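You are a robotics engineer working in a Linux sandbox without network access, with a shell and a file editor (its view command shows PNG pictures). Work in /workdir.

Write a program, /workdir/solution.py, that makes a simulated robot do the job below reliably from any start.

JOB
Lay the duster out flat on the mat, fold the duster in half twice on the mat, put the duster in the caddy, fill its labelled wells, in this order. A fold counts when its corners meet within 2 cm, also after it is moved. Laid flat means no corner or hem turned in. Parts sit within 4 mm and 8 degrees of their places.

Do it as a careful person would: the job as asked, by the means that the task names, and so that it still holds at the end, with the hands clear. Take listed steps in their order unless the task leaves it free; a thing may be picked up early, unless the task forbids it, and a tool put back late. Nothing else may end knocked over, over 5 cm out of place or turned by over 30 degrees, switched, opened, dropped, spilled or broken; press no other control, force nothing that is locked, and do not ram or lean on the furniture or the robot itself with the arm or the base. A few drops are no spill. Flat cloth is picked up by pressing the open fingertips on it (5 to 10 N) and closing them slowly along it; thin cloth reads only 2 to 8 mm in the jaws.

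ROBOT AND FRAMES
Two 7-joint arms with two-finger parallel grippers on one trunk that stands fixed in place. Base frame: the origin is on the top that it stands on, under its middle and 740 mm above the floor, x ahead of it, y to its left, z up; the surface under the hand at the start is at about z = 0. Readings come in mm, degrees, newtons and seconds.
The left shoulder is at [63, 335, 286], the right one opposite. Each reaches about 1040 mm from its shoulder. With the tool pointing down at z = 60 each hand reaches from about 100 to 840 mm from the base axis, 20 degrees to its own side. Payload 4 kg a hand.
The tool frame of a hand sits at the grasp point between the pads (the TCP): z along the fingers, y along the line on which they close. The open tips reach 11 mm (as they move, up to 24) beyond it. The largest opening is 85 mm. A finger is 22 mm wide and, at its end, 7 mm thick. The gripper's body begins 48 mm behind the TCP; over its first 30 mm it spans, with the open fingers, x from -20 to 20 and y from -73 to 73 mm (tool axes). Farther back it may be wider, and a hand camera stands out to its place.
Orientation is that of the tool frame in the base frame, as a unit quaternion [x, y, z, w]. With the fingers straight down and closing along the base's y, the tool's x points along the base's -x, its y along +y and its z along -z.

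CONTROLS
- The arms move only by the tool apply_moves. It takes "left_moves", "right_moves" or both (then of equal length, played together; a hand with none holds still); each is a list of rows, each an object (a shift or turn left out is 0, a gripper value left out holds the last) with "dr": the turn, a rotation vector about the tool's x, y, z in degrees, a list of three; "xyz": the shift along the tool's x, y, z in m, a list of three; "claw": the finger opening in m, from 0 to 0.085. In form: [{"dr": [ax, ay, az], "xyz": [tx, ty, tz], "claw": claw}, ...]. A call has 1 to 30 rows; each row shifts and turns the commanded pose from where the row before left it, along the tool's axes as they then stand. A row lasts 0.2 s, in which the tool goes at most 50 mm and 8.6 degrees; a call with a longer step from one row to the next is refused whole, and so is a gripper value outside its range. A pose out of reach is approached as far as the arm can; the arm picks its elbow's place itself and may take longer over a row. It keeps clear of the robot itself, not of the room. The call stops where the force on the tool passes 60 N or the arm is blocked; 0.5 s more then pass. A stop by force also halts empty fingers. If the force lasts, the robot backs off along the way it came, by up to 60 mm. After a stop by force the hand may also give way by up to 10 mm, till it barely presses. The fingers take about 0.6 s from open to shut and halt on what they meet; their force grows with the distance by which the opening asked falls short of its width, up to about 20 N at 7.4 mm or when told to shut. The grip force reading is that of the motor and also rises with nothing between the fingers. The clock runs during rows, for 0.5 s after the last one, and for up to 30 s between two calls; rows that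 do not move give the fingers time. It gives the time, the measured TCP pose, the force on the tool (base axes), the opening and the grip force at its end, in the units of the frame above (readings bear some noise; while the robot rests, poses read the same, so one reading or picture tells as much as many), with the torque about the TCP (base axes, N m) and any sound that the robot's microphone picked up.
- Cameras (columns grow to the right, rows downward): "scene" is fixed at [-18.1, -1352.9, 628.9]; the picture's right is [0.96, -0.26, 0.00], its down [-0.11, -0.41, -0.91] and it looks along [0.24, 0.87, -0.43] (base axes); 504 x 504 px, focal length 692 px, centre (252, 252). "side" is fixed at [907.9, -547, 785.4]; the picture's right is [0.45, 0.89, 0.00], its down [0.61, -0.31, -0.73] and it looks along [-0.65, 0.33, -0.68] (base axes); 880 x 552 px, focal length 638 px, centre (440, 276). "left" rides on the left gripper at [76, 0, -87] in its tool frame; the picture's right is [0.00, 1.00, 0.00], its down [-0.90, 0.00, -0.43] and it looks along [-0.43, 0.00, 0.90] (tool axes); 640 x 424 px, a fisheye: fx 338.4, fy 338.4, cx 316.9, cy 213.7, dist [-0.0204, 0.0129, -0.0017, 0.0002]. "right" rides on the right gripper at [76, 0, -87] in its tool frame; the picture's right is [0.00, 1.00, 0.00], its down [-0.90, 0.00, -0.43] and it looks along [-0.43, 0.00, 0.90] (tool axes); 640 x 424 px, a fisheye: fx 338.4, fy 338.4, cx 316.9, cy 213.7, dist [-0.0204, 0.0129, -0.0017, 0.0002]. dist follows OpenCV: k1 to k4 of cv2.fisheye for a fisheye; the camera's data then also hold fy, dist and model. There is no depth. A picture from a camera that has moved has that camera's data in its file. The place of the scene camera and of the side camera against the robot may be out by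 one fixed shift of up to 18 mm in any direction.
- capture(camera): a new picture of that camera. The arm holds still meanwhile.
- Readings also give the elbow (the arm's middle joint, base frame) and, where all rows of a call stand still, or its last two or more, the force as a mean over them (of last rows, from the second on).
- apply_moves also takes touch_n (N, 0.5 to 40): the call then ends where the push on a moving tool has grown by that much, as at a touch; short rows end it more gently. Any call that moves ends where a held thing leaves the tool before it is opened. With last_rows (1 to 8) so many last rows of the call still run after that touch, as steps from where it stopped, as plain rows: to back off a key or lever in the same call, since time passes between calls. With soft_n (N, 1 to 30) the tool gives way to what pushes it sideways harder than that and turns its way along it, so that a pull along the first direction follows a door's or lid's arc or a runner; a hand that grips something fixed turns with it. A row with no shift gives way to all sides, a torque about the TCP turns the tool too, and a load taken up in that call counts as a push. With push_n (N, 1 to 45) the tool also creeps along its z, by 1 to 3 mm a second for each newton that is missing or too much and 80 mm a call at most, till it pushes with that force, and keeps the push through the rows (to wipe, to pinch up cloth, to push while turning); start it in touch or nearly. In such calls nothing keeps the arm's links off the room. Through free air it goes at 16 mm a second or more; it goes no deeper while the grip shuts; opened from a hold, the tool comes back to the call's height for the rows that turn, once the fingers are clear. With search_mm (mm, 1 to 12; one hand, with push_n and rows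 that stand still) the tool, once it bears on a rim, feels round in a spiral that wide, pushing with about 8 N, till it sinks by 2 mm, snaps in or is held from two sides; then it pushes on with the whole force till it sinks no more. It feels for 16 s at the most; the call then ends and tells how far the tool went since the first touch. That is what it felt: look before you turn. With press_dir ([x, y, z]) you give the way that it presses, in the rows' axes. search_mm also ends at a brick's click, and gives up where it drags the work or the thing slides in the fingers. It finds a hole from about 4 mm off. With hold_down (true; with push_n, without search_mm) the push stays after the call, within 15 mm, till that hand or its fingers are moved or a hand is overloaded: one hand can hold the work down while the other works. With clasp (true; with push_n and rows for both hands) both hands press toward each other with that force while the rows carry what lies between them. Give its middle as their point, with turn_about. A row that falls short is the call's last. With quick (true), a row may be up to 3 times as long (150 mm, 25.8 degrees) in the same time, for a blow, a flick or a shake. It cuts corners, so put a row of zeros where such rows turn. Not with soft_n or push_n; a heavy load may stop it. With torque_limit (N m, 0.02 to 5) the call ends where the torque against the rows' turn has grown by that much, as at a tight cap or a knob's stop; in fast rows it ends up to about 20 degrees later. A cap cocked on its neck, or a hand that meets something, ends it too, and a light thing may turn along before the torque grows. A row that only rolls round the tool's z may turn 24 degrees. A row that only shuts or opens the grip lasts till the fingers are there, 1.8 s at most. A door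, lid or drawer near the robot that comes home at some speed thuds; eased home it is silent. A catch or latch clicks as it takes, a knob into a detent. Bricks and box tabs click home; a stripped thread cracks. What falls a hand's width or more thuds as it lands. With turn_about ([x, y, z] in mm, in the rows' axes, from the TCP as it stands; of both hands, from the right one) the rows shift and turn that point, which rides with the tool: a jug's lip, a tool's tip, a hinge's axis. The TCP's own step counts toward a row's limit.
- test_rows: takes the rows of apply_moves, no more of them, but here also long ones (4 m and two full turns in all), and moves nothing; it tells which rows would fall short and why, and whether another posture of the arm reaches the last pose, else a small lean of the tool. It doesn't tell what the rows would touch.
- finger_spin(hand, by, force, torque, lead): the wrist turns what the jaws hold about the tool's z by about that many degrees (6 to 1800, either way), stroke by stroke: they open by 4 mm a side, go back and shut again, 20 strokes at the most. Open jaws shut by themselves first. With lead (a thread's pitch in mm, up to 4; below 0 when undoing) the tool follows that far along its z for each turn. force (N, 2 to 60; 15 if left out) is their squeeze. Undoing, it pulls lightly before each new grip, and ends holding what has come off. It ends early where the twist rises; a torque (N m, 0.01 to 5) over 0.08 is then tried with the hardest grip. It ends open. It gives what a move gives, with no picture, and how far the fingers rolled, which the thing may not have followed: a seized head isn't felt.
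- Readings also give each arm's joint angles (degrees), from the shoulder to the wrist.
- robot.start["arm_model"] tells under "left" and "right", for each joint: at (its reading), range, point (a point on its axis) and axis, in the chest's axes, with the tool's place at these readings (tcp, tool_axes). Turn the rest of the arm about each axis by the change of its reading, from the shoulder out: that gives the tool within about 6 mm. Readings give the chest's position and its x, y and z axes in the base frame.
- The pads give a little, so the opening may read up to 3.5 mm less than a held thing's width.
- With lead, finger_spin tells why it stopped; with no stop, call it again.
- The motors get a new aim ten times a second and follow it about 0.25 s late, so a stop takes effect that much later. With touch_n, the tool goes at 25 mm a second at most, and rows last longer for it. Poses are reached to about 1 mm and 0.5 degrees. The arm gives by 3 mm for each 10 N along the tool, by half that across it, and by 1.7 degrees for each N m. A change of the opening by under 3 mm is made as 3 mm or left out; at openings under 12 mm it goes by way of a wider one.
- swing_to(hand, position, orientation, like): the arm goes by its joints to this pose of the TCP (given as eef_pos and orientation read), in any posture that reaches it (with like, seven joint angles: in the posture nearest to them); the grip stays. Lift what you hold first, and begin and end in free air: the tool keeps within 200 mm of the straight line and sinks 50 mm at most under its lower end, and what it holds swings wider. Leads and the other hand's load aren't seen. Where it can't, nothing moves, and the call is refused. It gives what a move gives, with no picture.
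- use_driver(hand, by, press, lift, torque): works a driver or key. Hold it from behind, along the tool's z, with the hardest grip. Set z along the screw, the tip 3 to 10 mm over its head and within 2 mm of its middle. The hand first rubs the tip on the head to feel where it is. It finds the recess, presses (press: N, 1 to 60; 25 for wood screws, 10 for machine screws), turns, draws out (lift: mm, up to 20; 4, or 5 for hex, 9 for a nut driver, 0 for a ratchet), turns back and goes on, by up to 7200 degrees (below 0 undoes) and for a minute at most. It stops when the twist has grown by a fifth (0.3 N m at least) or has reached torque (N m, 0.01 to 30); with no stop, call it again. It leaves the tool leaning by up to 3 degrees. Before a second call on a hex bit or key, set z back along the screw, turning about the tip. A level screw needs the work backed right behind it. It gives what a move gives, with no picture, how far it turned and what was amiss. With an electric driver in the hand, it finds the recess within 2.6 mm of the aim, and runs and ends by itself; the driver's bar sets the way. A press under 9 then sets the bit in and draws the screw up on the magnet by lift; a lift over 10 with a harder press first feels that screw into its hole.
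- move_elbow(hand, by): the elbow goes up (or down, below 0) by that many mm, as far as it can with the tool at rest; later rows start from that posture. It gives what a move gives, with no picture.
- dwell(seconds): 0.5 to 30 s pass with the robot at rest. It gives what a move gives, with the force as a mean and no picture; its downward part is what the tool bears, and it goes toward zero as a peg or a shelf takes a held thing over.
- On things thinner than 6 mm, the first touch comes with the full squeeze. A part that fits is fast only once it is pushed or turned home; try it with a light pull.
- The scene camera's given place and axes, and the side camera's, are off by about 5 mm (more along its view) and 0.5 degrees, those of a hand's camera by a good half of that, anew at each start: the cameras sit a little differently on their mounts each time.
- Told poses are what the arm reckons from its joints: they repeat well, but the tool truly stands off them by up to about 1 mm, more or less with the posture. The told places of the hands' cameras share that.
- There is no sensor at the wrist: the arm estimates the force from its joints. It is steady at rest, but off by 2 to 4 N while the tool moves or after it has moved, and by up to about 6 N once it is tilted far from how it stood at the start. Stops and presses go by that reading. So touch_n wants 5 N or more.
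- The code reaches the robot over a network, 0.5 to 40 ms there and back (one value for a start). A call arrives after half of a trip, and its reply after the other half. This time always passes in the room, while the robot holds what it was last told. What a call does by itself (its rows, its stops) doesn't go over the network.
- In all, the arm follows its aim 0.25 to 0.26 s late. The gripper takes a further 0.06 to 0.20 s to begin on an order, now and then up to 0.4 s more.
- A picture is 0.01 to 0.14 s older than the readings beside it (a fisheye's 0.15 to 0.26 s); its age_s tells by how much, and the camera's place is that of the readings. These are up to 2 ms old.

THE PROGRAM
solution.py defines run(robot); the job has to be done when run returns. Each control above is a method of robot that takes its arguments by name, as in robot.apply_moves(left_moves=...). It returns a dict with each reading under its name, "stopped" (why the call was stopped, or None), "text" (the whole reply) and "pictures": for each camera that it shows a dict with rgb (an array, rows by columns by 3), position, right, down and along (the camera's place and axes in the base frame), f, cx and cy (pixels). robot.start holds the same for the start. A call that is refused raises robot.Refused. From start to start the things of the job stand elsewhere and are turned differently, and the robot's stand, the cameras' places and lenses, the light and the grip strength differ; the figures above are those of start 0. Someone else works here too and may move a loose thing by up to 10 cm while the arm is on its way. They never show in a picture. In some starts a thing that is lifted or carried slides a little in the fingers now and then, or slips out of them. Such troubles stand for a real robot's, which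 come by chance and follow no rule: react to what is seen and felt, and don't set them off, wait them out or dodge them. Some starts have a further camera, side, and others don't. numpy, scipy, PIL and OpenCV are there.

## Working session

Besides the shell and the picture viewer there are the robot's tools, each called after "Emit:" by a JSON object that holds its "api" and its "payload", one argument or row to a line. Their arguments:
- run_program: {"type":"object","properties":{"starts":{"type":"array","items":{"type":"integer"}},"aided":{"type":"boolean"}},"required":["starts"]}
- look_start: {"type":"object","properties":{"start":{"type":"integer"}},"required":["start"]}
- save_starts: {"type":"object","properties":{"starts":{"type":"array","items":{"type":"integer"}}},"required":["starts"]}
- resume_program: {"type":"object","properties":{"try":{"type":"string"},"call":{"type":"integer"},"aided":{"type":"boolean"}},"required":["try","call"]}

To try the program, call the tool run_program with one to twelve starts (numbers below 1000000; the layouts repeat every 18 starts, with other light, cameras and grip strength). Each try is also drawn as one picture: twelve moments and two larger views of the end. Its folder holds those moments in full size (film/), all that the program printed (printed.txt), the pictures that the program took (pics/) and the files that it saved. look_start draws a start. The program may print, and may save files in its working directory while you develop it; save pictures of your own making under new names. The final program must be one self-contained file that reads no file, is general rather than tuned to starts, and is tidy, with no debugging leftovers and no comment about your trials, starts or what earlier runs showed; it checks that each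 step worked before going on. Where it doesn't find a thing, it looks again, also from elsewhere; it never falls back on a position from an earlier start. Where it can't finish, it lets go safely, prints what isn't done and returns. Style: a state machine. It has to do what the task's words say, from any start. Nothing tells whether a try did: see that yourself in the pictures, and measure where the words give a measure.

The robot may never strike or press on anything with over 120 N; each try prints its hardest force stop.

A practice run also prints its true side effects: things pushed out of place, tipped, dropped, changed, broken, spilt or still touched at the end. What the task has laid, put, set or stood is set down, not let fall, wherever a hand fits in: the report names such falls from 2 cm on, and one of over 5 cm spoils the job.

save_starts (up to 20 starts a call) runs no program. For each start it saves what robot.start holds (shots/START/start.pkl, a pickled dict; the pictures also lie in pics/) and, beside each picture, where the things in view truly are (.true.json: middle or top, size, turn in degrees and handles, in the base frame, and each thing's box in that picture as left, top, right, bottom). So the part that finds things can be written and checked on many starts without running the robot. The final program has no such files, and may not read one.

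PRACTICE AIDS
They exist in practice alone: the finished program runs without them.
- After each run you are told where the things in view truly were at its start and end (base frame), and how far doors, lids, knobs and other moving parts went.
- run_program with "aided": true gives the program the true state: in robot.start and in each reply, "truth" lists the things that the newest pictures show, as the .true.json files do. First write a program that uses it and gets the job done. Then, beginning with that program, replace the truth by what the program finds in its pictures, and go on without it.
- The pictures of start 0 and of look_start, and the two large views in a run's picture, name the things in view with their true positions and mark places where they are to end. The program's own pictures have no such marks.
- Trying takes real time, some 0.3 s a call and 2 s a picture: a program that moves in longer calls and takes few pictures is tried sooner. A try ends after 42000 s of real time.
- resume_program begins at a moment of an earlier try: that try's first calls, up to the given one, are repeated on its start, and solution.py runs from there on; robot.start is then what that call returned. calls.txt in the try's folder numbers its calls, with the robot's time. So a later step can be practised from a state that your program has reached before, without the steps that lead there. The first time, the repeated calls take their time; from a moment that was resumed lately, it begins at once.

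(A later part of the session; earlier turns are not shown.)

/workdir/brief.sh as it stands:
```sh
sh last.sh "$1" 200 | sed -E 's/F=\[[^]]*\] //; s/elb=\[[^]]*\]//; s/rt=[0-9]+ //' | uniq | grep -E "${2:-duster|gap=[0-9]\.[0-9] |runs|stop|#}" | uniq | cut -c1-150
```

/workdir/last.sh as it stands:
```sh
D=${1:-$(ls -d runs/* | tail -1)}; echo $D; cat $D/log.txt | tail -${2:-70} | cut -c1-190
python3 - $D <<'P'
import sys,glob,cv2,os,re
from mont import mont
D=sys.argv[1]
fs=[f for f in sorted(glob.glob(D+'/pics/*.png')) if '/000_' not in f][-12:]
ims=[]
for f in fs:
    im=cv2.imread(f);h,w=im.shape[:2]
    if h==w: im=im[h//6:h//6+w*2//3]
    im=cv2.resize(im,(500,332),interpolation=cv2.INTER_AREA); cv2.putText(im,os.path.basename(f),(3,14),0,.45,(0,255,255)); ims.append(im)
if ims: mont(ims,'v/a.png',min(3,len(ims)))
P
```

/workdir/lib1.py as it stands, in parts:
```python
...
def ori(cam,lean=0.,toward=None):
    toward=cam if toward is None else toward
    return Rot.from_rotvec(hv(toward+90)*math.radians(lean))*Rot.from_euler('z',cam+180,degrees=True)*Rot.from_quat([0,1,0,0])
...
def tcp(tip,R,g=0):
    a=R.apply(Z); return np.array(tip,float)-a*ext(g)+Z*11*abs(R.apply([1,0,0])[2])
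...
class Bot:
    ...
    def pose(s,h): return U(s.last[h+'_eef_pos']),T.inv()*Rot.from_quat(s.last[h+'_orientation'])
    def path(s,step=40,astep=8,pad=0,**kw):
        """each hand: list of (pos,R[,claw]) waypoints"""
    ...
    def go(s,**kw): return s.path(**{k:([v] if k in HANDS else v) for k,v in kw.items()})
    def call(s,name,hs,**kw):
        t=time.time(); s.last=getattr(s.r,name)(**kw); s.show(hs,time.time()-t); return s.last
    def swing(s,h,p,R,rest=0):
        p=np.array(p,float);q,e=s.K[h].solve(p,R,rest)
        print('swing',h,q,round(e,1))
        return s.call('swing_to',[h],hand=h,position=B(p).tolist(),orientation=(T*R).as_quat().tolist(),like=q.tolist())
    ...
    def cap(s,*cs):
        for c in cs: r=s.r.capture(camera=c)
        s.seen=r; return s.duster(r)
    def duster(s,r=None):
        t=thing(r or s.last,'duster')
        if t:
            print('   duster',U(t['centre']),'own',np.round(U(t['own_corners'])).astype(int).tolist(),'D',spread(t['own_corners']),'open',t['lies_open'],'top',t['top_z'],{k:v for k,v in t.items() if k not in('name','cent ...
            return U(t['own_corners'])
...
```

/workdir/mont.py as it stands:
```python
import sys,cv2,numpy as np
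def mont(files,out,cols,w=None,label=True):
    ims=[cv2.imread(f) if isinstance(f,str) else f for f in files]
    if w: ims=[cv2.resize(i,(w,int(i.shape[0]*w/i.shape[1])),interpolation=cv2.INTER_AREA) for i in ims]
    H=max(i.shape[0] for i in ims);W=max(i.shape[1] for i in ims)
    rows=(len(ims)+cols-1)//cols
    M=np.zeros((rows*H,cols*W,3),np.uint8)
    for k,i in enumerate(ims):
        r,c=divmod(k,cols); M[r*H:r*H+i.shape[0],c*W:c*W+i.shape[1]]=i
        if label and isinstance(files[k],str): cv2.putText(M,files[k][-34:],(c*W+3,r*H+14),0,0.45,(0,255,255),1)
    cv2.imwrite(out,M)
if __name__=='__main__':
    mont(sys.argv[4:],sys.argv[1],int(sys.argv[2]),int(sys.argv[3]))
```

Emit:
{"api": "resume_program", "payload": {
  "try": "046_start4",
  "call": 70,
  "aided": true
}}

```text
start 4: the program ran to its end; ended at 178 s after 18 calls; force stops 0; side effects: duster is still touched; picture: runs/047_start4/film.png
truly, at the start (base frame, mm): duster middle [393.0, -526.0, 17.0], its own corners [[247.0, -512.0, 12.0], [364.0, -676.0, 5.0], [498.0, -587.0, 5.0], [402.0, -381.0, 5.0]], 34% lying open; mat top [110.0, -103.0, 2.0], turned 45.0 degrees; caddy top [391.0, -525.0, 4.0], turned 34.0 degrees; caddy middle [423.0, -503.0, 13.0], turned -56.0 degrees; tool oil dropper middle [174.0, -436.0, 54.0], turned -32.0 degrees; polish tin middle [396.0, -254.0, 23.0], turned 71.0 degrees; grease stick middle [266.0, -404.0, 40.0], turned 110.0 degrees; round brush middle [287.0, -322.0, 53.0], turned -50.0 degrees; deep twenty-four socket middle [585.0, -682.0, 33.0], turned -57.0 degrees; spark plug socket middle [641.0, -623.0, 32.0], turned -66.0 degrees; short thirty-two socket middle [524.0, -744.0, 19.0], turned 151.0 degrees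; tall socket extension middle [639.0, -740.0, 63.0], turned -75.0 degrees; deep eighteen socket middle [576.0, -797.0, 33.0], turned 165.0 degrees; drive adaptor middle [705.0, -565.0, 20.0], turned -58.0 degrees; deep twenty-seven socket middle [699.0, -679.0, 33.0], turned -60.0 degrees; short twenty-four socket middle [756.0, -619.0, 19.0], turned 175.0 degrees
truly, at the end (base frame, mm): duster middle [269.0, -76.0, 23.0], its own corners [[373.0, -237.0, 3.0], [369.0, -227.0, 1.0], [93.0, -13.0, 3.0], [93.0, -25.0, 6.0]], 43% lying open; mat top [110.0, -103.0, 2.0], turned 45.0 degrees; caddy top [391.0, -525.0, 4.0], turned 34.0 degrees; caddy middle [423.0, -503.0, 13.0], turned -56.0 degrees; tool oil dropper middle [601.0, -171.0, 54.0], turned 146.0 degrees; polish tin middle [616.0, -317.0, 23.0], turned 65.0 degrees; grease stick middle [652.0, -227.0, 40.0], turned -96.0 degrees; round brush middle [767.0, -304.0, 14.0], turned 64.0 degrees; drive adaptor middle [705.0, -565.0, 20.0], turned -58.0 degrees; spark plug socket middle [641.0, -623.0, 32.0], turned -66.0 degrees; deep twenty-four socket middle [585.0, -682.0, 33.0], turned -57.0 degrees
```

```bash
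cd /workdir; sh brief.sh
```

```text
runs/047_start4
   duster [79.2 43.8  4. ] own [[247, -142, 15], [269, 206, 1], [-87, 224, 3], [-90, -128, 5]] D (496, 496) open 0.98 top 15.0 {}
t=151.9 l [-59.9  45.7  27.4] gap=2.0 g=25.3 J=[ 82  35  -2 123   3  21 -39]  
t=151.9 r [229.6  32.3  27.4] gap=2.5 g=23.6 J=[ 29  30  11 143 -36   9 -31]  
   duster [79.9 41.7  5. ] own [[256, -129, 9], [267, 191, 1], [-88, 208, 3], [-93, -115, 4]] D (481, 481) open 0.91 top 24.0 {}
t=154.8 l [-39.3  41.3 216.6] gap=2.0 g=24.9 J=[ 79  16  -4 106   1  58 -38]  
t=154.8 r [250.   39.8 218. ] gap=2.5 g=23.5 J=[ 53   0  37 124   0  56 -61]  
   duster [100.4  39.6 113. ] own [[284, 26, 34], [278, 43, 30], [-69, 59, 28], [-64, 37, 28]] D (354, 354) open 0.09 top 207.0 {}
t=158.3 l [-40.4 208.1  36.2] gap=2.0 g=24.7 J=[ 55  31  -2 132   4  17 -16]  
t=158.3 r [249.3 208.5  35.3] gap=2.5 g=23.9 J=[ 45  40  25 111 -28  35 -47]  
   duster [ 99.7 132.2   5. ] own [[286, 47, 8], [278, 53, 1], [-77, 52, 3], [-69, 43, 6]] D (363, 364) open 0.49 top 27.0 {}
   duster [ 99.7 132.2   4. ] own [[286, 47, 9], [278, 53, 1], [-77, 52, 3], [-69, 43, 6]] D (363, 363) open 0.51 top 18.0 {}
t=168.9 l [239.6 208.5  32.8] gap=2.0 g=25.1 J=[  91   69   74  102  -91   61 -117]  
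   duster [ 99.7 132.2   4. ] own [[286, 47, 9], [278, 53, 1], [-77, 52, 3], [-69, 43, 6]] D (363, 363) open 0.51 top 18.0 {}
t=170.6 l [207.2 178.9 136.6] gap=2.0 g=24.6 J=[ 100   59   84  103  -77   66 -126]  
   duster [ 93.3 131.5  23. ] own [[281, 91, 3], [271, 95, 1], [-76, 52, 3], [-66, 42, 6]] D (359, 359) open 0.43 top 122.0 {}
   duster [ 93.3 131.5  23. ] own [[281, 91, 3], [271, 95, 1], [-76, 52, 3], [-67, 43, 6]] D (359, 359) open 0.43 top 122.0 {}
```

View /workdir/v/a.png

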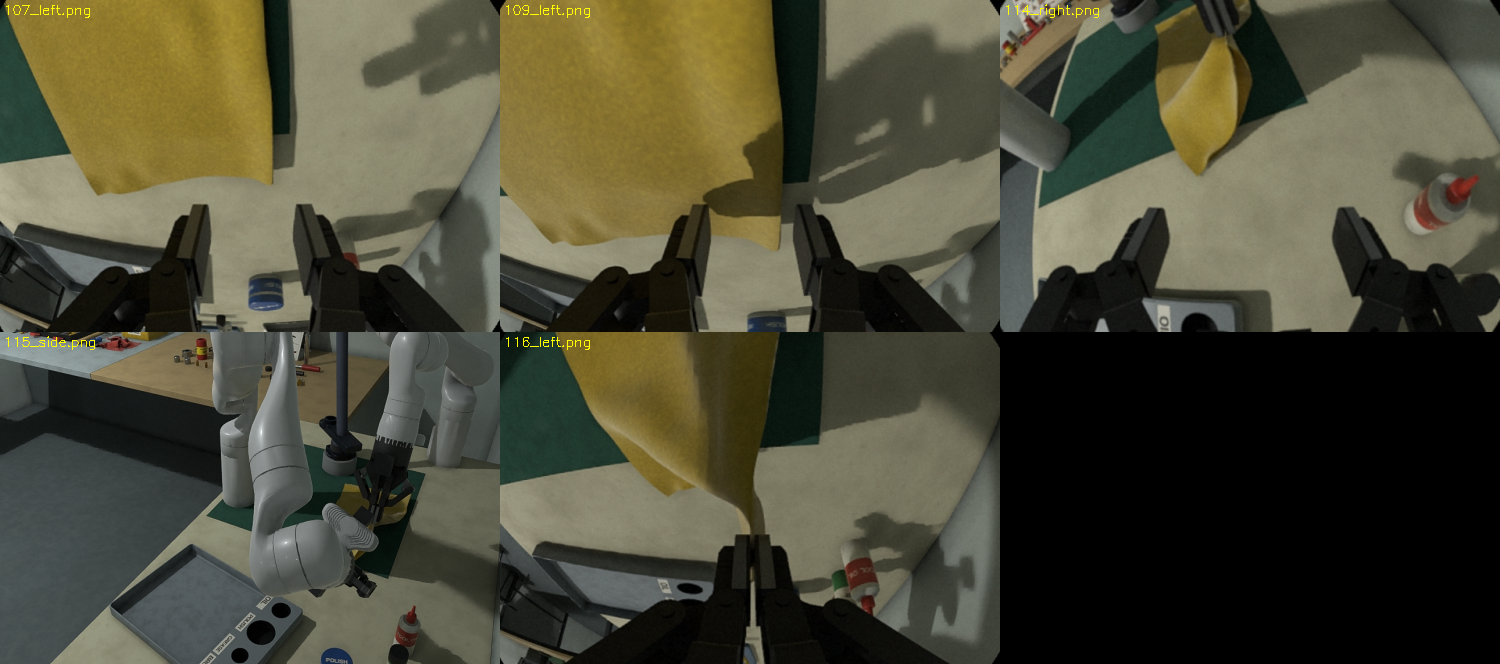

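```bash
cd /workdir; sh last.sh runs/047_start4 14; cat runs/047_start4/calls.txt | tail -12; python3 -c "
import cv2
a=cv2.imread('runs/047_start4/pics/114_right.png')[0:260,130:400]
cv2.imwrite('v/b.png',cv2.resize(a,None,fx=3,fy=3,interpolation=cv2.INTER_CUBIC))"
```

```text
runs/047_start4
t=161.9 rt=1 r [381.1 164.8 150.3] F=[0.2, -0.4, 0.2] gap=80.4 g=0.0 J=[ 14  40  19  84 -20  78 -14] elb=[271  36 606] 
   duster [ 99.7 132.2   4. ] own [[286, 47, 9], [278, 53, 1], [-77, 52, 3], [-69, 43, 6]] D (363, 363) open 0.51 top 18.0 {}
t=164.8 rt=1 l [100.7 208.  160. ] F=[0.3, 0.8, 0.3] gap=40.0 g=0.0 J=[  99   56   88  101  -57   82 -131] elb=[-124   -9  515] 
t=165.9 rt=1 l [215.4 208.5 105.9] F=[0.7, 1.7, 2.3] gap=40.0 g=0.0 J=[  95   62   81  103  -81   65 -121] elb=[-91  -6 480] 
   duster [ 99.7 132.2   4. ] own [[286, 47, 9], [278, 53, 1], [-77, 52, 3], [-69, 43, 6]] D (363, 363) open 0.51 top 18.0 {}
t=167.3 rt=1 l [239.4 208.7  31.5] F=[0.8, 0.8, 1.6] gap=40.0 g=0.0 J=[  91   70   74  102  -91   61 -117] elb=[-60  -8 428] 
   duster [ 99.7 132.2   4. ] own [[286, 47, 9], [278, 53, 1], [-77, 52, 3], [-69, 43, 6]] D (363, 363) open 0.51 top 18.0 {}
t=168.9 rt=5 l [239.6 208.5  32.8] F=[0.6, 1.3, 1.6] gap=2.0 g=25.1 J=[  91   69   74  102  -91   61 -117] elb=[-60  -8 429] 
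   duster [ 99.7 132.2   4. ] own [[286, 47, 9], [278, 53, 1], [-77, 52, 3], [-69, 43, 6]] D (363, 363) open 0.51 top 18.0 {}
t=170.6 rt=6 l [207.2 178.9 136.6] F=[1.1, 1.3, 2.1] gap=2.0 g=24.6 J=[ 100   59   84  103  -77   66 -126] elb=[-122  -20  496] 
   duster [ 93.3 131.5  23. ] own [[281, 91, 3], [271, 95, 1], [-76, 52, 3], [-66, 42, 6]] D (359, 359) open 0.43 top 122.0 {}
swing right [ -9.5  57.6  -0.1  65.7 -26.8  99.7 130.4] 0.0
t=178.4 rt=18 r [389.9 165.2 140.2] F=[-1.3, -1.1, 1.2] gap=80.4 g=0.0 J=[-11  58  -4  66 -25  99 128] elb=[424  -2 510] 
   duster [ 93.3 131.5  23. ] own [[281, 91, 3], [271, 95, 1], [-76, 52, 3], [-67, 43, 6]] D (359, 359) open 0.43 top 122.0 {}
77 161.9 s apply_moves
78 164.8 s apply_moves
79 165.9 s apply_moves
80 165.9 s capture
81 167.3 s apply_moves
82 167.3 s capture
83 168.9 s apply_moves
84 170.6 s apply_moves
85 178.4 s swing_to
86 178.4 s capture
87 178.5 s capture
88 178.5 s capture
```

View /workdir/v/b.png

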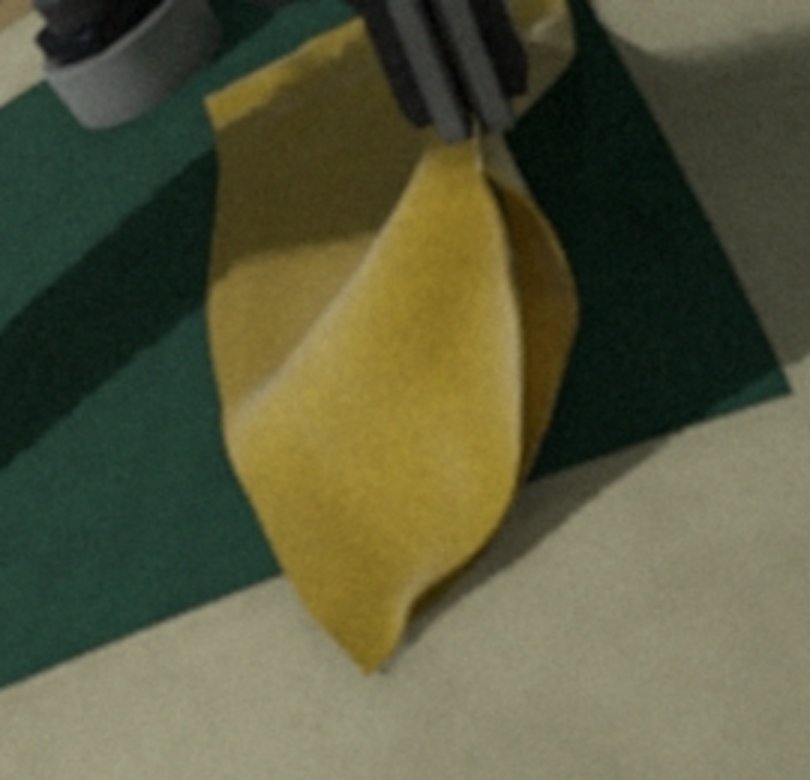

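```bash
cd /workdir; cat > e41.py <<'E'
def run(robot):
    b=Bot(robot)
    ur=250
    RL=ori(0,20,180)
    b.path(left=[(tcp([ur-25,208,80],RL),RL),(tcp([ur-2,208,7],RL,40),RL)],step=35)
    b.go(left=(None,None,0),pad=2);b.duster()
    RL=ori(0,32,180)
    b.go(left=(tcp([ur-30,180,115],RL),RL),step=20);b.duster()
    R=ori(175,50,15)
    b.swing('right',[350,195,140],R)
    b.cap('right','left')
    b.path(right=[([290,178,90],R,80),([240,165,55],R,80)],step=18);b.duster()
    b.cap('right','left')
    b.go(right=(None,None,22),pad=1);b.duster()
    R=ori(135,50,0)
    b.go(right=([243,112,33],R),left=(tcp([218,188,145],RL),RL),step=12);b.duster()
    b.cap('right','left')
    b.go(right=(None,None,0),pad=2);b.duster()
    b.cap('right','left','side')
E
cat lib1.py e41.py > solution.py
```

```text
(no output)
```

Emit:
{"api": "resume_program", "payload": {
  "try": "047_start4",
  "call": 77,
  "aided": true
}}

```text
start 4: the program ran to its end; ended at 182 s after 17 calls; force stops 0; side effects: duster is still touched; picture: runs/048_start4/film.png
truly, at the start (base frame, mm): duster middle [393.0, -526.0, 17.0], its own corners [[247.0, -512.0, 12.0], [364.0, -676.0, 5.0], [498.0, -587.0, 5.0], [402.0, -381.0, 5.0]], 34% lying open; mat top [110.0, -103.0, 2.0], turned 45.0 degrees; caddy top [391.0, -525.0, 4.0], turned 34.0 degrees; caddy middle [423.0, -503.0, 13.0], turned -56.0 degrees; tool oil dropper middle [174.0, -436.0, 54.0], turned -32.0 degrees; polish tin middle [396.0, -254.0, 23.0], turned 71.0 degrees; grease stick middle [266.0, -404.0, 40.0], turned 110.0 degrees; round brush middle [287.0, -322.0, 53.0], turned -50.0 degrees; deep twenty-four socket middle [585.0, -682.0, 33.0], turned -57.0 degrees; spark plug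 socket middle [641.0, -623.0, 32.0], turned -66.0 degrees; short thirty-two socket middle [524.0, -744.0, 19.0], turned 151.0 degrees; tall socket extension middle [639.0, -740.0, 63.0], turned -75.0 degrees; deep eighteen socket middle [576.0, -797.0, 33.0], turned 165.0 degrees; drive adaptor middle [705.0, -565.0, 20.0], turned -58.0 degrees; deep twenty-seven socket middle [699.0, -679.0, 33.0], turned -60.0 degrees; short twenty-four socket middle [756.0, -619.0, 19.0], turned 175.0 degrees
truly, at the end (base frame, mm): duster middle [290.0, -78.0, 37.0], its own corners [[371.0, -238.0, 36.0], [365.0, -226.0, 24.0], [119.0, -26.0, 3.0], [120.0, -38.0, 6.0]], 38% lying open; mat top [110.0, -103.0, 2.0], turned 45.0 degrees; caddy top [391.0, -525.0, 4.0], turned 34.0 degrees; caddy middle [423.0, -503.0, 13.0], turned -56.0 degrees; tool oil dropper middle [601.0, -171.0, 54.0], turned 146.0 degrees; polish tin middle [616.0, -317.0, 23.0], turned 65.0 degrees; grease stick middle [652.0, -227.0, 40.0], turned -96.0 degrees; round brush middle [767.0, -304.0, 14.0], turned 64.0 degrees
```

```bash
cd /workdir; sh brief.sh "" .
```

```text
runs/048_start4
t=163.8 l [240.6 207.3  31.8] gap=40.0 g=0.0 J=[ 54  46   2 100   5  15 -13]  
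t=165.3 l [239.6 207.6  31.8] gap=2.0 g=24.5 J=[ 54  46   2 100   5  15 -13]  
   duster [ 99.7 132.2   4. ] own [[286, 47, 9], [278, 53, 1], [-77, 52, 3], [-69, 43, 6]] D (363, 363) open 0.5 top 18.0 {}
t=167.0 l [208.  180.5 141.8] gap=2.0 g=25.2 J=[ 67  29  12 114   6   6 -18]  
   duster [ 99.  135.8  25. ] own [[293, 89, 1], [284, 95, 1], [-68, 51, 3], [-58, 42, 6]] D (363, 363) open 0.42 top 132.0 {}
swing right [ -0.3  60.6  -0.1  58.7 -23.2 105.4 133.2] 0.0
t=175.1 r [350.3 194.9 140. ] gap=80.4 g=0.1 J=[ -1  61  -2  58 -22 105 132]  
   duster [ 99.  135.8  25. ] own [[293, 89, 1], [284, 95, 1], [-68, 51, 3], [-58, 42, 6]] D (363, 363) open 0.42 top 132.0 {}
t=177.4 r [239.7 164.2  55.2] gap=80.4 g=0.0 J=[  4  58  -4  85 -24  80 138]  
   duster [ 99.  135.8  25. ] own [[293, 89, 1], [284, 95, 1], [-68, 51, 3], [-58, 42, 6]] D (363, 363) open 0.42 top 132.0 {}
t=179.1 r [240.1 164.3  55.3] gap=22.1 g=0.1 J=[  4  58  -4  85 -24  80 138]  
   duster [ 99.  138.6  24. ] own [[293, 101, 3], [284, 106, 1], [-65, 51, 3], [-55, 42, 6]] D (362, 362) open 0.41 top 132.0 {}
t=180.6 l [205.6 188.4 171.8] gap=2.0 g=25.2 J=[ 65  25  11 112   6  11 -17]  
t=180.6 r [242.8 112.7  32.4] gap=22.1 g=0.0 J=[ -1  56   4 101 -36  70 122]  
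   duster [108.9 144.2  38. ] own [[282, 94, 32], [272, 101, 18], [-49, 61, 3], [-40, 52, 6]] D (333, 335) open 0.38 top 162.0 {}
t=182.2 r [242.9 112.8  32.3] gap=2.8 g=25.1 J=[ -1  56   4 101 -36  70 122]  
   duster [109.6 145.   37. ] own [[280, 89, 36], [267, 93, 24], [-48, 61, 3], [-39, 53, 6]] D (329, 331) open 0.38 top 162.0 {}
```

View /workdir/v/a.png

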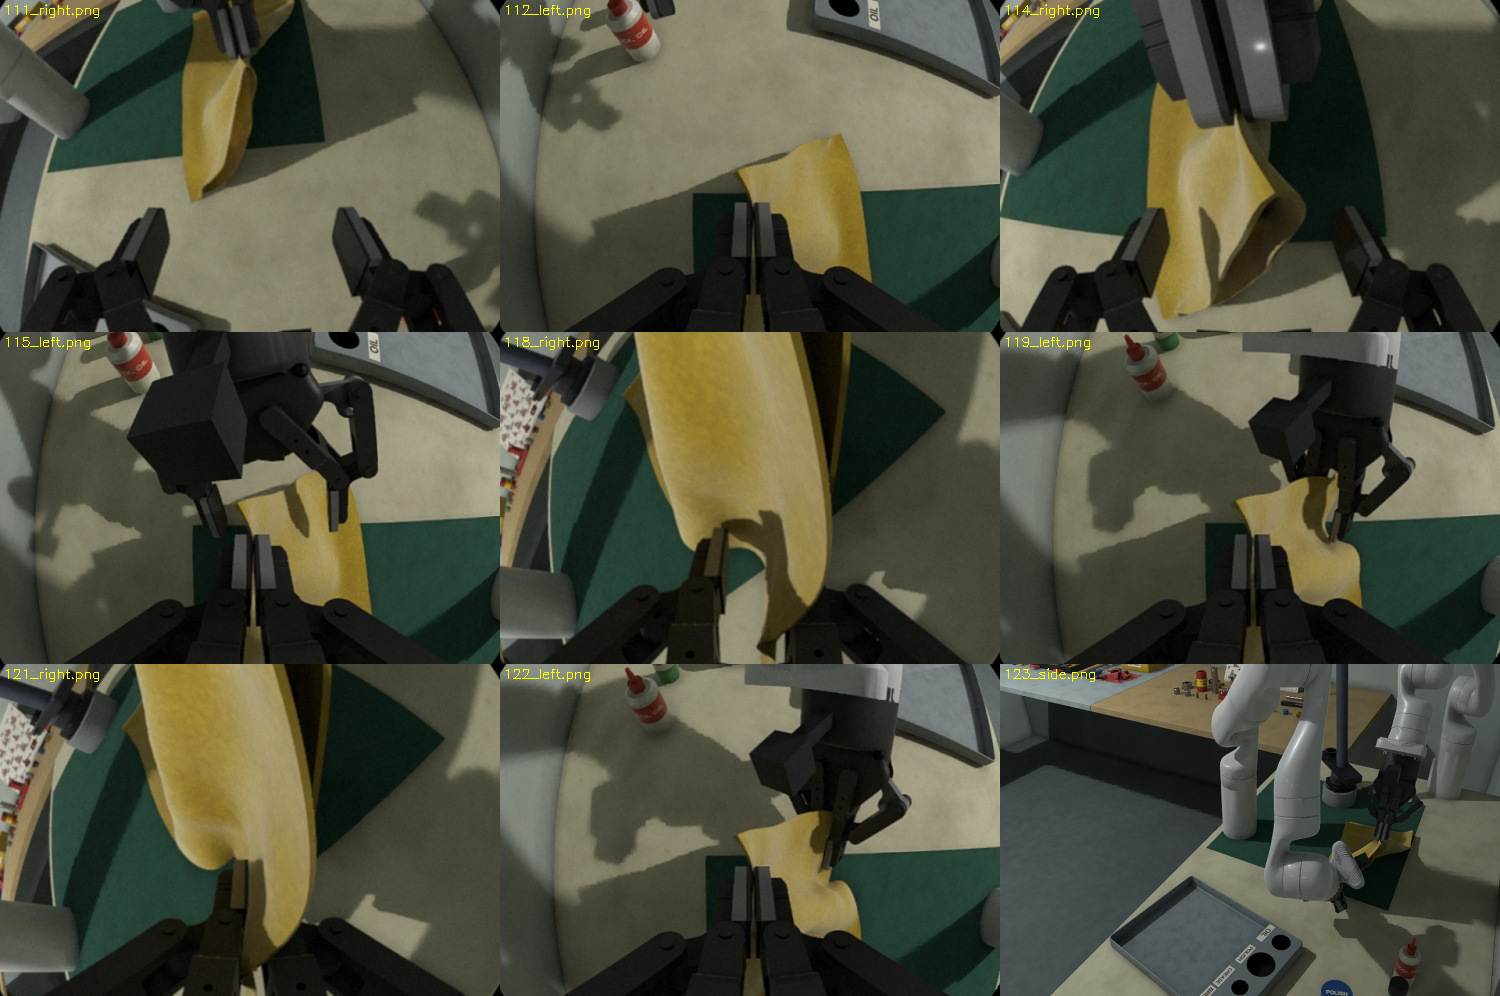

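```bash
cd /workdir; tail -4 runs/048_start4/calls.txt; cat > e42.py <<'E'
def run(robot):
    b=Bot(robot)
    b.path(right=[([270,85,60],ori(130,50,0)),([345,72,80],ori(130,50,0))],left=[([260,215,130],ori(0,25,180)),([345,222,95],ori(0,25,180))],step=20);c=b.duster()
    b.cap('side','right')
    F=c[2:,0].mean();V=c[2:,1].mean();FL=F+180
    b.path(right=[([FL+70,V+25,135],ori(155,35,0)),([FL,V+25,145],ori(160,20,-45))],left=[([FL+70,V+175,145],ori(-45,18,110)),([FL,V+175,155],ori(-100,20,90))],step=20);b.duster()
    b.cap('side')
    b.path(right=[([FL-50,V+25,120],ori(120,5,180)),([F+70,V+22,65],ori(90,25,170))],left=[([FL-50,V+175,125],ori(-160,20,90)),([F+60,V+175,70],ori(-179,15,90))],step=20);b.duster()
    b.cap('side','right','left')
    RR=ori(90,38,170);RL=ori(-179,12,90)
    b.go(right=(tcp([F+54,V+22,14],RR),RR),left=(tcp([F+32,V+168,14],RL),RL),step=15);b.duster()
    b.cap('side','right')
    b.go(right=(None,None,20),left=(None,None,30),pad=1);b.duster()
    b.go(right=(b.pose('right')[0]+[-55,5,25],None),left=(b.pose('left')[0]+[0,10,60],None),step=15);b.duster()
    b.go(right=(b.pose('right')[0]+[20,0,110],ori(90)),left=(b.pose('left')[0]+[-40,0,120],None));b.duster()
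    b.go(right=([330,60,250],ori(45,10)))
    b.go(left=([130,150,280],ori(-179,12,0),85))
    b.cap('left','side')
E
cat lib1.py e42.py > solution.py
```

```text
91 182.2 s apply_moves
92 182.2 s capture
93 182.2 s capture
94 182.2 s capture
```

Emit:
{"api": "resume_program", "payload": {
  "try": "048_start4",
  "call": 91,
  "aided": true
}}

```text
start 4: the program ran to its end; ended at 201 s after 19 calls; force stops 0; side effects: none; picture: runs/049_start4/film.png
truly, at the start (base frame, mm): duster middle [393.0, -526.0, 17.0], its own corners [[247.0, -512.0, 12.0], [364.0, -676.0, 5.0], [498.0, -587.0, 5.0], [402.0, -381.0, 5.0]], 34% lying open; mat top [110.0, -103.0, 2.0], turned 45.0 degrees; caddy top [391.0, -525.0, 4.0], turned 34.0 degrees; caddy middle [423.0, -503.0, 13.0], turned -56.0 degrees; tool oil dropper middle [174.0, -436.0, 54.0], turned -32.0 degrees; polish tin middle [396.0, -254.0, 23.0], turned 71.0 degrees; grease stick middle [266.0, -404.0, 40.0], turned 110.0 degrees; round brush middle [287.0, -322.0, 53.0], turned -50.0 degrees; deep twenty-four socket middle [585.0, -682.0, 33.0], turned -57.0 degrees; spark plug socket middle [641.0, -623.0, 32.0], turned -66.0 degrees; short thirty-two socket middle [524.0, -744.0, 19.0], turned 151.0 degrees; tall socket extension middle [639.0, -740.0, 63.0], turned -75.0 degrees; deep eighteen socket middle [576.0, -797.0, 33.0], turned 165.0 degrees; drive adaptor middle [705.0, -565.0, 20.0], turned -58.0 degrees; deep twenty-seven socket middle [699.0, -679.0, 33.0], turned -60.0 degrees; short twenty-four socket middle [756.0, -619.0, 19.0], turned 175.0 degrees
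truly, at the end (base frame, mm): duster middle [365.0, -129.0, 10.0], its own corners [[374.0, -249.0, 1.0], [373.0, -230.0, 1.0], [209.0, -94.0, 3.0], [210.0, -107.0, 5.0]], 34% lying open; mat top [110.0, -103.0, 2.0], turned 45.0 degrees; caddy top [391.0, -525.0, 4.0], turned 34.0 degrees; caddy middle [423.0, -503.0, 13.0], turned -56.0 degrees; tool oil dropper middle [601.0, -171.0, 54.0], turned 146.0 degrees; polish tin middle [616.0, -317.0, 23.0], turned 65.0 degrees; grease stick middle [652.0, -227.0, 40.0], turned -96.0 degrees; round brush middle [767.0, -304.0, 14.0], turned 64.0 degrees
```

```bash
cd /workdir; sh brief.sh "" .
```

```text
runs/049_start4
t=184.5 l [345.  212.3  96.6] gap=2.5 g=24.6 J=[50 47  0 81  3 26 -7]  
t=184.5 r [346.2  75.1  80.1] gap=2.8 g=24.8 J=[ -9  55  10  89 -28  86 118]  
   duster [219.9 145.   27. ] own [[382, 51, 86], [370, 54, 74], [44, 81, 3], [52, 71, 5]] D (339, 349) open 0.45 top 109.0 {}
t=186.5 l [298.  229.6 153.5] gap=2.0 g=25.2 J=[ 26  52 -29  64   4  61  45]  stopped in row 8 (left hand): the arm was blocked (upper arm on somet
t=186.5 r [299.1 103.  134. ] gap=2.8 g=24.5 J=[ -2  37   5 102 -25  72 130]  stopped in row 8 (left hand): the arm was blocked (upper arm on someth
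   duster [205.8 161.9  50. ] own [[338, 88, 144], [330, 93, 130], [64, 76, 3], [73, 69, 6]] D (275, 309) open 0.36 top 172.0 {}
   duster [205.8 161.9  50. ] own [[338, 88, 143], [330, 93, 130], [64, 76, 3], [73, 69, 6]] D (275, 308) open 0.36 top 172.0 {}
t=187.3 l [296.1 225.3 152.9] gap=2.0 g=25.0 J=[ 27  51 -29  65   5  60  46]  stopped in row 2 (left hand): the arm was blocked (upper arm on somethin
t=187.3 r [297.1 102.5 133. ] gap=2.8 g=24.4 J=[ -2  36   5 102 -25  72 130]  stopped in row 2 (left hand): the arm was blocked (upper arm on someth
   duster [205.1 161.2  49. ] own [[336, 87, 142], [327, 93, 129], [64, 76, 3], [74, 68, 6]] D (272, 306) open 0.36 top 171.0 {}
   duster [205.8 161.9  49. ] own [[336, 87, 142], [327, 93, 129], [64, 76, 3], [74, 68, 6]] D (272, 306) open 0.36 top 171.0 {}
t=189.9 l [288.6 220.1 149.3] gap=2.0 g=24.7 J=[ 27  51 -30  66   6  60  49]  stopped in row 2 (left hand): the arm was blocked (upper arm on somethi
t=189.9 r [289.5 102.1 129. ] gap=2.8 g=25.0 J=[-28  41 -37 105  -3  61 103]  stopped in row 2 (left hand): the arm was blocked (upper arm on so
   duster [203.6 161.2  47. ] own [[327, 86, 139], [319, 91, 126], [64, 76, 3], [74, 68, 6]] D (264, 297) open 0.34 top 167.0 {}
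   duster [203.6 161.2  47. ] own [[327, 86, 139], [320, 91, 126], [64, 76, 3], [74, 68, 6]] D (264, 297) open 0.35 top 167.0 {}
t=191.2 l [288.4 219.6 149.8] gap=30.0 g=0.0 J=[ 26  51 -30  66   6  60  50]  
t=191.2 r [290.8 101.8 128.8] gap=19.6 g=0.0 J=[-28  41 -36 104  -3  62 104]  
   duster [198.7 161.9  10. ] own [[290, 83, 1], [276, 96, 1], [64, 76, 3], [74, 68, 5]] D (226, 226) open 0.34 top 42.0 {}
t=192.8 l [288.1 231.8 208.4] gap=30.0 g=0.2 J=[ 26  48 -31  60   5  68  50]  
t=192.8 r [235.1 107.7 154. ] gap=19.6 g=0.1 J=[-26  36 -40 110  -7  59 100]  
   duster [198.7 161.9  10. ] own [[290, 83, 1], [276, 96, 1], [64, 76, 3], [74, 68, 5]] D (226, 226) open 0.34 top 42.0 {}
t=195.3 l [248.1 231.8 328.6] gap=30.0 g=0.1 J=[ 24  39 -33  55   2  82  48]  
t=195.3 r [255.2 107.8 264.7] gap=19.6 g=0.1 J=[  2   7 -23 108   3  66  20]  
   duster [198.7 161.9  10. ] own [[290, 83, 1], [276, 96, 1], [64, 76, 3], [74, 68, 5]] D (226, 226) open 0.34 top 42.0 {}
t=197.0 r [330.5  59.1 249.2] gap=19.6 g=0.1 J=[ -4  14 -11 102   1  74  -8]  
t=200.7 l [130.8 150.3 280.7] gap=85.1 g=0.1 J=[ 34  44 -56  63  29  98 143]  
   duster [198.7 161.9  10. ] own [[290, 83, 1], [276, 96, 1], [64, 76, 3], [74, 68, 5]] D (226, 226) open 0.34 top 42.0 {}
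```

View /workdir/v/a.png

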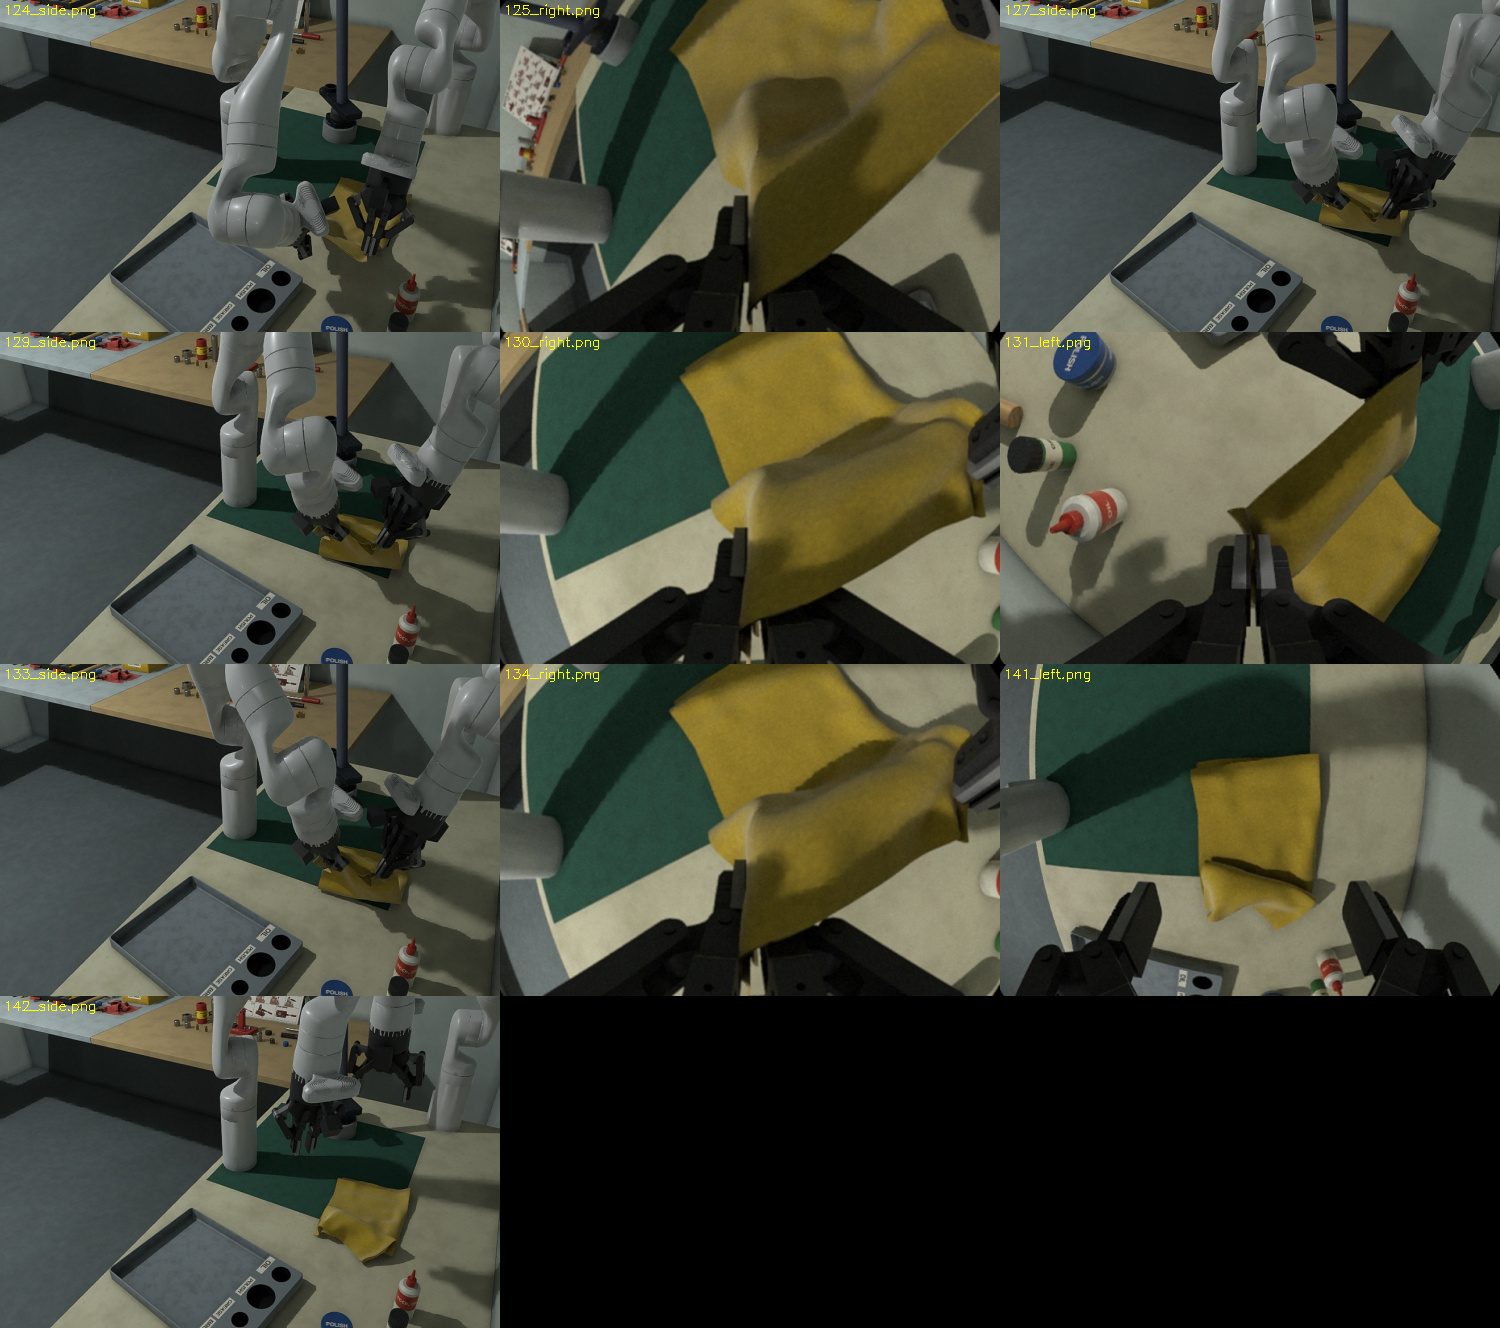

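```bash
cd /workdir; cat > e42.py <<'E'
def run(robot):
    b=Bot(robot)
    b.path(right=[([265,75,60],ori(130,50,0)),([335,45,80],ori(130,50,0))],left=[([255,190,130],ori(0,25,180)),([335,180,95],ori(0,25,180))],step=20);c=b.duster()
    F=c[2:,0].mean();V=c[2:,1].mean();FL=F+180
    b.path(right=[([FL+70,V+15,125],ori(160,40,0)),([FL,V+20,135],ori(165,30,0))],left=[([FL+70,V+150,140],ori(-55,15,180)),([FL,V+155,150],ori(-120,10,170))],step=20);b.duster()
    assert not b.last['stopped']
    b.cap('side')
    b.path(right=[([FL-50,V+25,115],ori(125,0,180)),([F+70,V+25,65],ori(90,25,175))],left=[([FL-50,V+160,125],ori(-165,10,100)),([F+60,V+160,70],ori(-175,12,90))],step=20);b.duster()
    assert not b.last['stopped']
    b.cap('side','right','left')
    RR=ori(90,38,175);RL=ori(-175,12,90)
    b.go(right=(tcp([F+58,V+25,14],RR),RR),left=(tcp([F+32,V+160,14],RL),RL),step=15);b.duster()
    b.cap('side','right')
    b.go(right=(None,None,20),left=(None,None,30),pad=1);b.duster()
    b.go(right=(b.pose('right')[0]+[-55,5,25],None),left=(b.pose('left')[0]+[0,10,60],None),step=15);b.duster()
    b.go(right=(b.pose('right')[0]+[20,0,110],ori(90)),left=(b.pose('left')[0]+[-40,0,120],None));b.duster()
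    b.go(right=([330,60,250],ori(45,10)))
    b.go(left=([130,150,280],ori(-175,12,0),85))
    b.cap('left','side')
E
cat lib1.py e42.py > solution.py
```

```text
(no output)
```

Emit:
{"api": "resume_program", "payload": {
  "try": "048_start4",
  "call": 91,
  "aided": true
}}

```text
start 4: the program crashed; ended at 190 s after 4 calls; force stops 0; side effects: duster is still touched; picture: runs/050_start4/film.png
truly, at the start (base frame, mm): duster middle [393.0, -526.0, 17.0], its own corners [[247.0, -512.0, 12.0], [364.0, -676.0, 5.0], [498.0, -587.0, 5.0], [402.0, -381.0, 5.0]], 34% lying open; mat top [110.0, -103.0, 2.0], turned 45.0 degrees; caddy top [391.0, -525.0, 4.0], turned 34.0 degrees; caddy middle [423.0, -503.0, 13.0], turned -56.0 degrees; tool oil dropper middle [174.0, -436.0, 54.0], turned -32.0 degrees; polish tin middle [396.0, -254.0, 23.0], turned 71.0 degrees; grease stick middle [266.0, -404.0, 40.0], turned 110.0 degrees; round brush middle [287.0, -322.0, 53.0], turned -50.0 degrees; deep twenty-four socket middle [585.0, -682.0, 33.0], turned -57.0 degrees; spark plug socket middle [641.0, -623.0, 32.0], turned -66.0 degrees; short thirty-two socket middle [524.0, -744.0, 19.0], turned 151.0 degrees; tall socket extension middle [639.0, -740.0, 63.0], turned -75.0 degrees; deep eighteen socket middle [576.0, -797.0, 33.0], turned 165.0 degrees; drive adaptor middle [705.0, -565.0, 20.0], turned -58.0 degrees; deep twenty-seven socket middle [699.0, -679.0, 33.0], turned -60.0 degrees; short twenty-four socket middle [756.0, -619.0, 19.0], turned 175.0 degrees
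truly, at the end (base frame, mm): duster middle [329.0, -114.0, 44.0], its own corners [[318.0, -211.0, 148.0], [319.0, -207.0, 132.0], [189.0, -98.0, 3.0], [190.0, -111.0, 5.0]], 27% lying open; mat top [110.0, -103.0, 2.0], turned 45.0 degrees; caddy top [391.0, -525.0, 4.0], turned 34.0 degrees; caddy middle [423.0, -503.0, 13.0], turned -56.0 degrees; tool oil dropper middle [601.0, -171.0, 54.0], turned 146.0 degrees; polish tin middle [616.0, -317.0, 23.0], turned 65.0 degrees; grease stick middle [652.0, -227.0, 40.0], turned -96.0 degrees; round brush middle [767.0, -304.0, 14.0], turned 64.0 degrees
Traceback (most recent call last):
  File "solution.py", line 240, in run
    assert not b.last['stopped']
           ^^^^^^^^^^^^^^^^^^^^^
AssertionError
```

```bash
cd /workdir; sh brief.sh "" .
```

```text
runs/050_start4
t=184.5 l [335.  178.   94.3] gap=2.0 g=24.6 J=[ 56  47   3  82   3  26 -12]  
t=184.5 r [335.6  45.4  80.8] gap=2.8 g=24.8 J=[-10  53  11  94 -27  84 122]  
   duster [212.1 118.8  27. ] own [[371, 22, 87], [360, 25, 74], [32, 66, 3], [39, 56, 5]] D (342, 352) open 0.45 top 110.0 {}
t=188.4 l [215.4 203.2 153.8] gap=2.0 g=24.4 J=[ 30  40 -36  87  28  51  92]  
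t=188.4 r [216.9  86.4 134.8] gap=3.9 g=24.5 J=[  4  27   0 118 -26  58 134]  
   duster [171.1 145.7  50. ] own [[255, 77, 148], [248, 81, 133], [52, 59, 3], [62, 51, 5]] D (204, 250) open 0.27 top 173.0 {}
t=189.8 l [191.5 206.2 143.1] gap=2.0 g=24.8 J=[ 23  42 -42  90  29  51 114]  stopped in row 5 (left hand): the arm was blocked (upper arm on someth
t=189.8 r [193.9  88.7 126.2] gap=2.8 g=25.0 J=[ 18  19   4 127 -26  43 108]  stopped in row 5 (left hand): the arm was blocked (upper arm on somethi
   duster [162.6 147.1  44. ] own [[223, 71, 148], [221, 74, 132], [52, 59, 3], [62, 51, 5]] D (171, 225) open 0.27 top 162.0 {}
```

View /workdir/v/a.png

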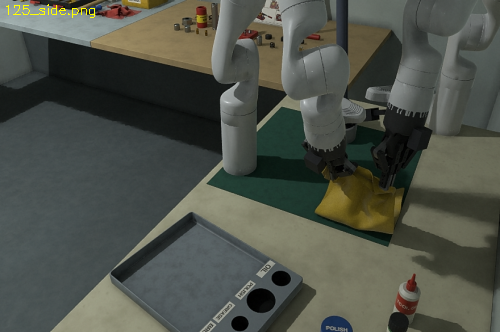

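```bash
cd /workdir; python3 - <<'E'
s=open('e42.py').read()
s=s.replace("    b.cap('side')\n    b.path(right=[([FL-50","    b.call('move_elbow',['left'],hand='left',by=100)\n    b.path(right=[([FL-50")
s=s.replace("ori(-165,10,100)","ori(-165,6,100)")
open('e42.py','w').write(s)
E
cat lib1.py e42.py > solution.py
```

```text
(no output)
```

Emit:
{"api": "resume_program", "payload": {
  "try": "048_start4",
  "call": 91,
  "aided": true
}}

```text
start 4: the program crashed; ended at 193 s after 4 calls; force stops 0; side effects: duster is still touched; picture: runs/051_start4/film.png
truly, at the start (base frame, mm): duster middle [393.0, -526.0, 17.0], its own corners [[247.0, -512.0, 12.0], [364.0, -676.0, 5.0], [498.0, -587.0, 5.0], [402.0, -381.0, 5.0]], 34% lying open; mat top [110.0, -103.0, 2.0], turned 45.0 degrees; caddy top [391.0, -525.0, 4.0], turned 34.0 degrees; caddy middle [423.0, -503.0, 13.0], turned -56.0 degrees; tool oil dropper middle [174.0, -436.0, 54.0], turned -32.0 degrees; polish tin middle [396.0, -254.0, 23.0], turned 71.0 degrees; grease stick middle [266.0, -404.0, 40.0], turned 110.0 degrees; round brush middle [287.0, -322.0, 53.0], turned -50.0 degrees; deep twenty-four socket middle [585.0, -682.0, 33.0], turned -57.0 degrees; spark plug socket middle [641.0, -623.0, 32.0], turned -66.0 degrees; short thirty-two socket middle [524.0, -744.0, 19.0], turned 151.0 degrees; tall socket extension middle [639.0, -740.0, 63.0], turned -75.0 degrees; deep eighteen socket middle [576.0, -797.0, 33.0], turned 165.0 degrees; drive adaptor middle [705.0, -565.0, 20.0], turned -58.0 degrees; deep twenty-seven socket middle [699.0, -679.0, 33.0], turned -60.0 degrees; short twenty-four socket middle [756.0, -619.0, 19.0], turned 175.0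 degrees
truly, at the end (base frame, mm): duster middle [311.0, -89.0, 25.0], its own corners [[244.0, -135.0, 115.0], [248.0, -141.0, 104.0], [189.0, -99.0, 3.0], [190.0, -111.0, 5.0]], 24% lying open; mat top [110.0, -103.0, 2.0], turned 45.0 degrees; caddy top [391.0, -525.0, 4.0], turned 34.0 degrees; caddy middle [423.0, -503.0, 13.0], turned -56.0 degrees; tool oil dropper middle [601.0, -171.0, 54.0], turned 146.0 degrees; polish tin middle [616.0, -317.0, 23.0], turned 65.0 degrees; grease stick middle [652.0, -227.0, 40.0], turned -96.0 degrees; round brush middle [767.0, -304.0, 14.0], turned 64.0 degrees
Traceback (most recent call last):
  File "solution.py", line 240, in run
    assert not b.last['stopped']
           ^^^^^^^^^^^^^^^^^^^^^
AssertionError
```

```bash
cd /workdir; sh brief.sh "" .
```

```text
runs/051_start4
t=184.5 l [335.  177.5  94.6] gap=2.0 g=24.6 J=[ 56  47   3  82   3  26 -12]  
t=184.5 r [335.4  44.9  80.7] gap=2.8 g=24.8 J=[-10  53  11  94 -27  84 122]  
   duster [212.1 118.8  27. ] own [[371, 21, 87], [359, 24, 74], [31, 66, 3], [39, 56, 5]] D (342, 353) open 0.45 top 110.0 {}
t=188.2 l [214.5 205.5 153. ] gap=2.0 g=24.4 J=[ 30  40 -36  87  28  51  92]  
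t=188.2 r [216.9  86.7 134.3] gap=3.9 g=24.6 J=[  4  27   0 118 -26  58 135]  
   duster [171.1 145.7  49. ] own [[256, 79, 148], [248, 81, 133], [52, 59, 3], [62, 51, 5]] D (205, 251) open 0.27 top 173.0 {}
t=189.6 l [214.2 205.3 152.3] gap=2.0 g=25.3 J=[ 41  36 -16  88  11  47 106]  
t=193.4 l [122.6 213.7  92.9] gap=2.0 g=25.2 J=[ 25  40 -32 101  14  42 157]  stopped in row 13 (left hand): the arm was blocked (upper arm on some
t=193.4 r [122.7  92.8  85.9] gap=2.8 g=24.8 J=[ 99  30  50 134 -15  27  19]  stopped in row 13 (left hand): the arm was blocked (upper arm on somet
   duster [132.2 152.   25. ] own [[117, 72, 115], [124, 71, 104], [53, 59, 3], [62, 51, 5]] D (72, 130) open 0.24 top 117.0 {}
```

View /workdir/v/a.png

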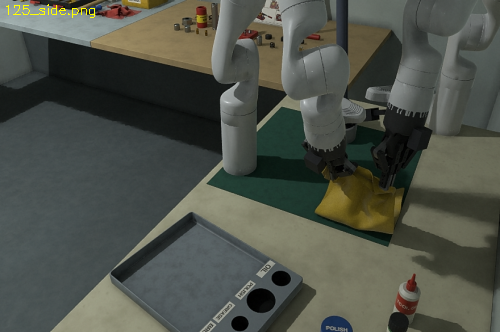

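```bash
cd /workdir; python3 - <<'E'
s=open('e42.py').read()
s=s.replace("    b.call('move_elbow',['left'],hand='left',by=100)\n","")
s=s.replace("    F=c[2:","    b.swing('left',*b.pose('left'),rest=40);b.duster()\n    F=c[2:")
s=s.replace("ori(-175,12,90)","ori(-165,5,90)").replace("ori(-165,6,100)","ori(-155,5,100)").replace("ori(-175,12,0)","ori(-165,12,0)")
open('e42.py','w').write(s)
E
cat lib1.py e42.py > solution.py
```

```text
(no output)
```

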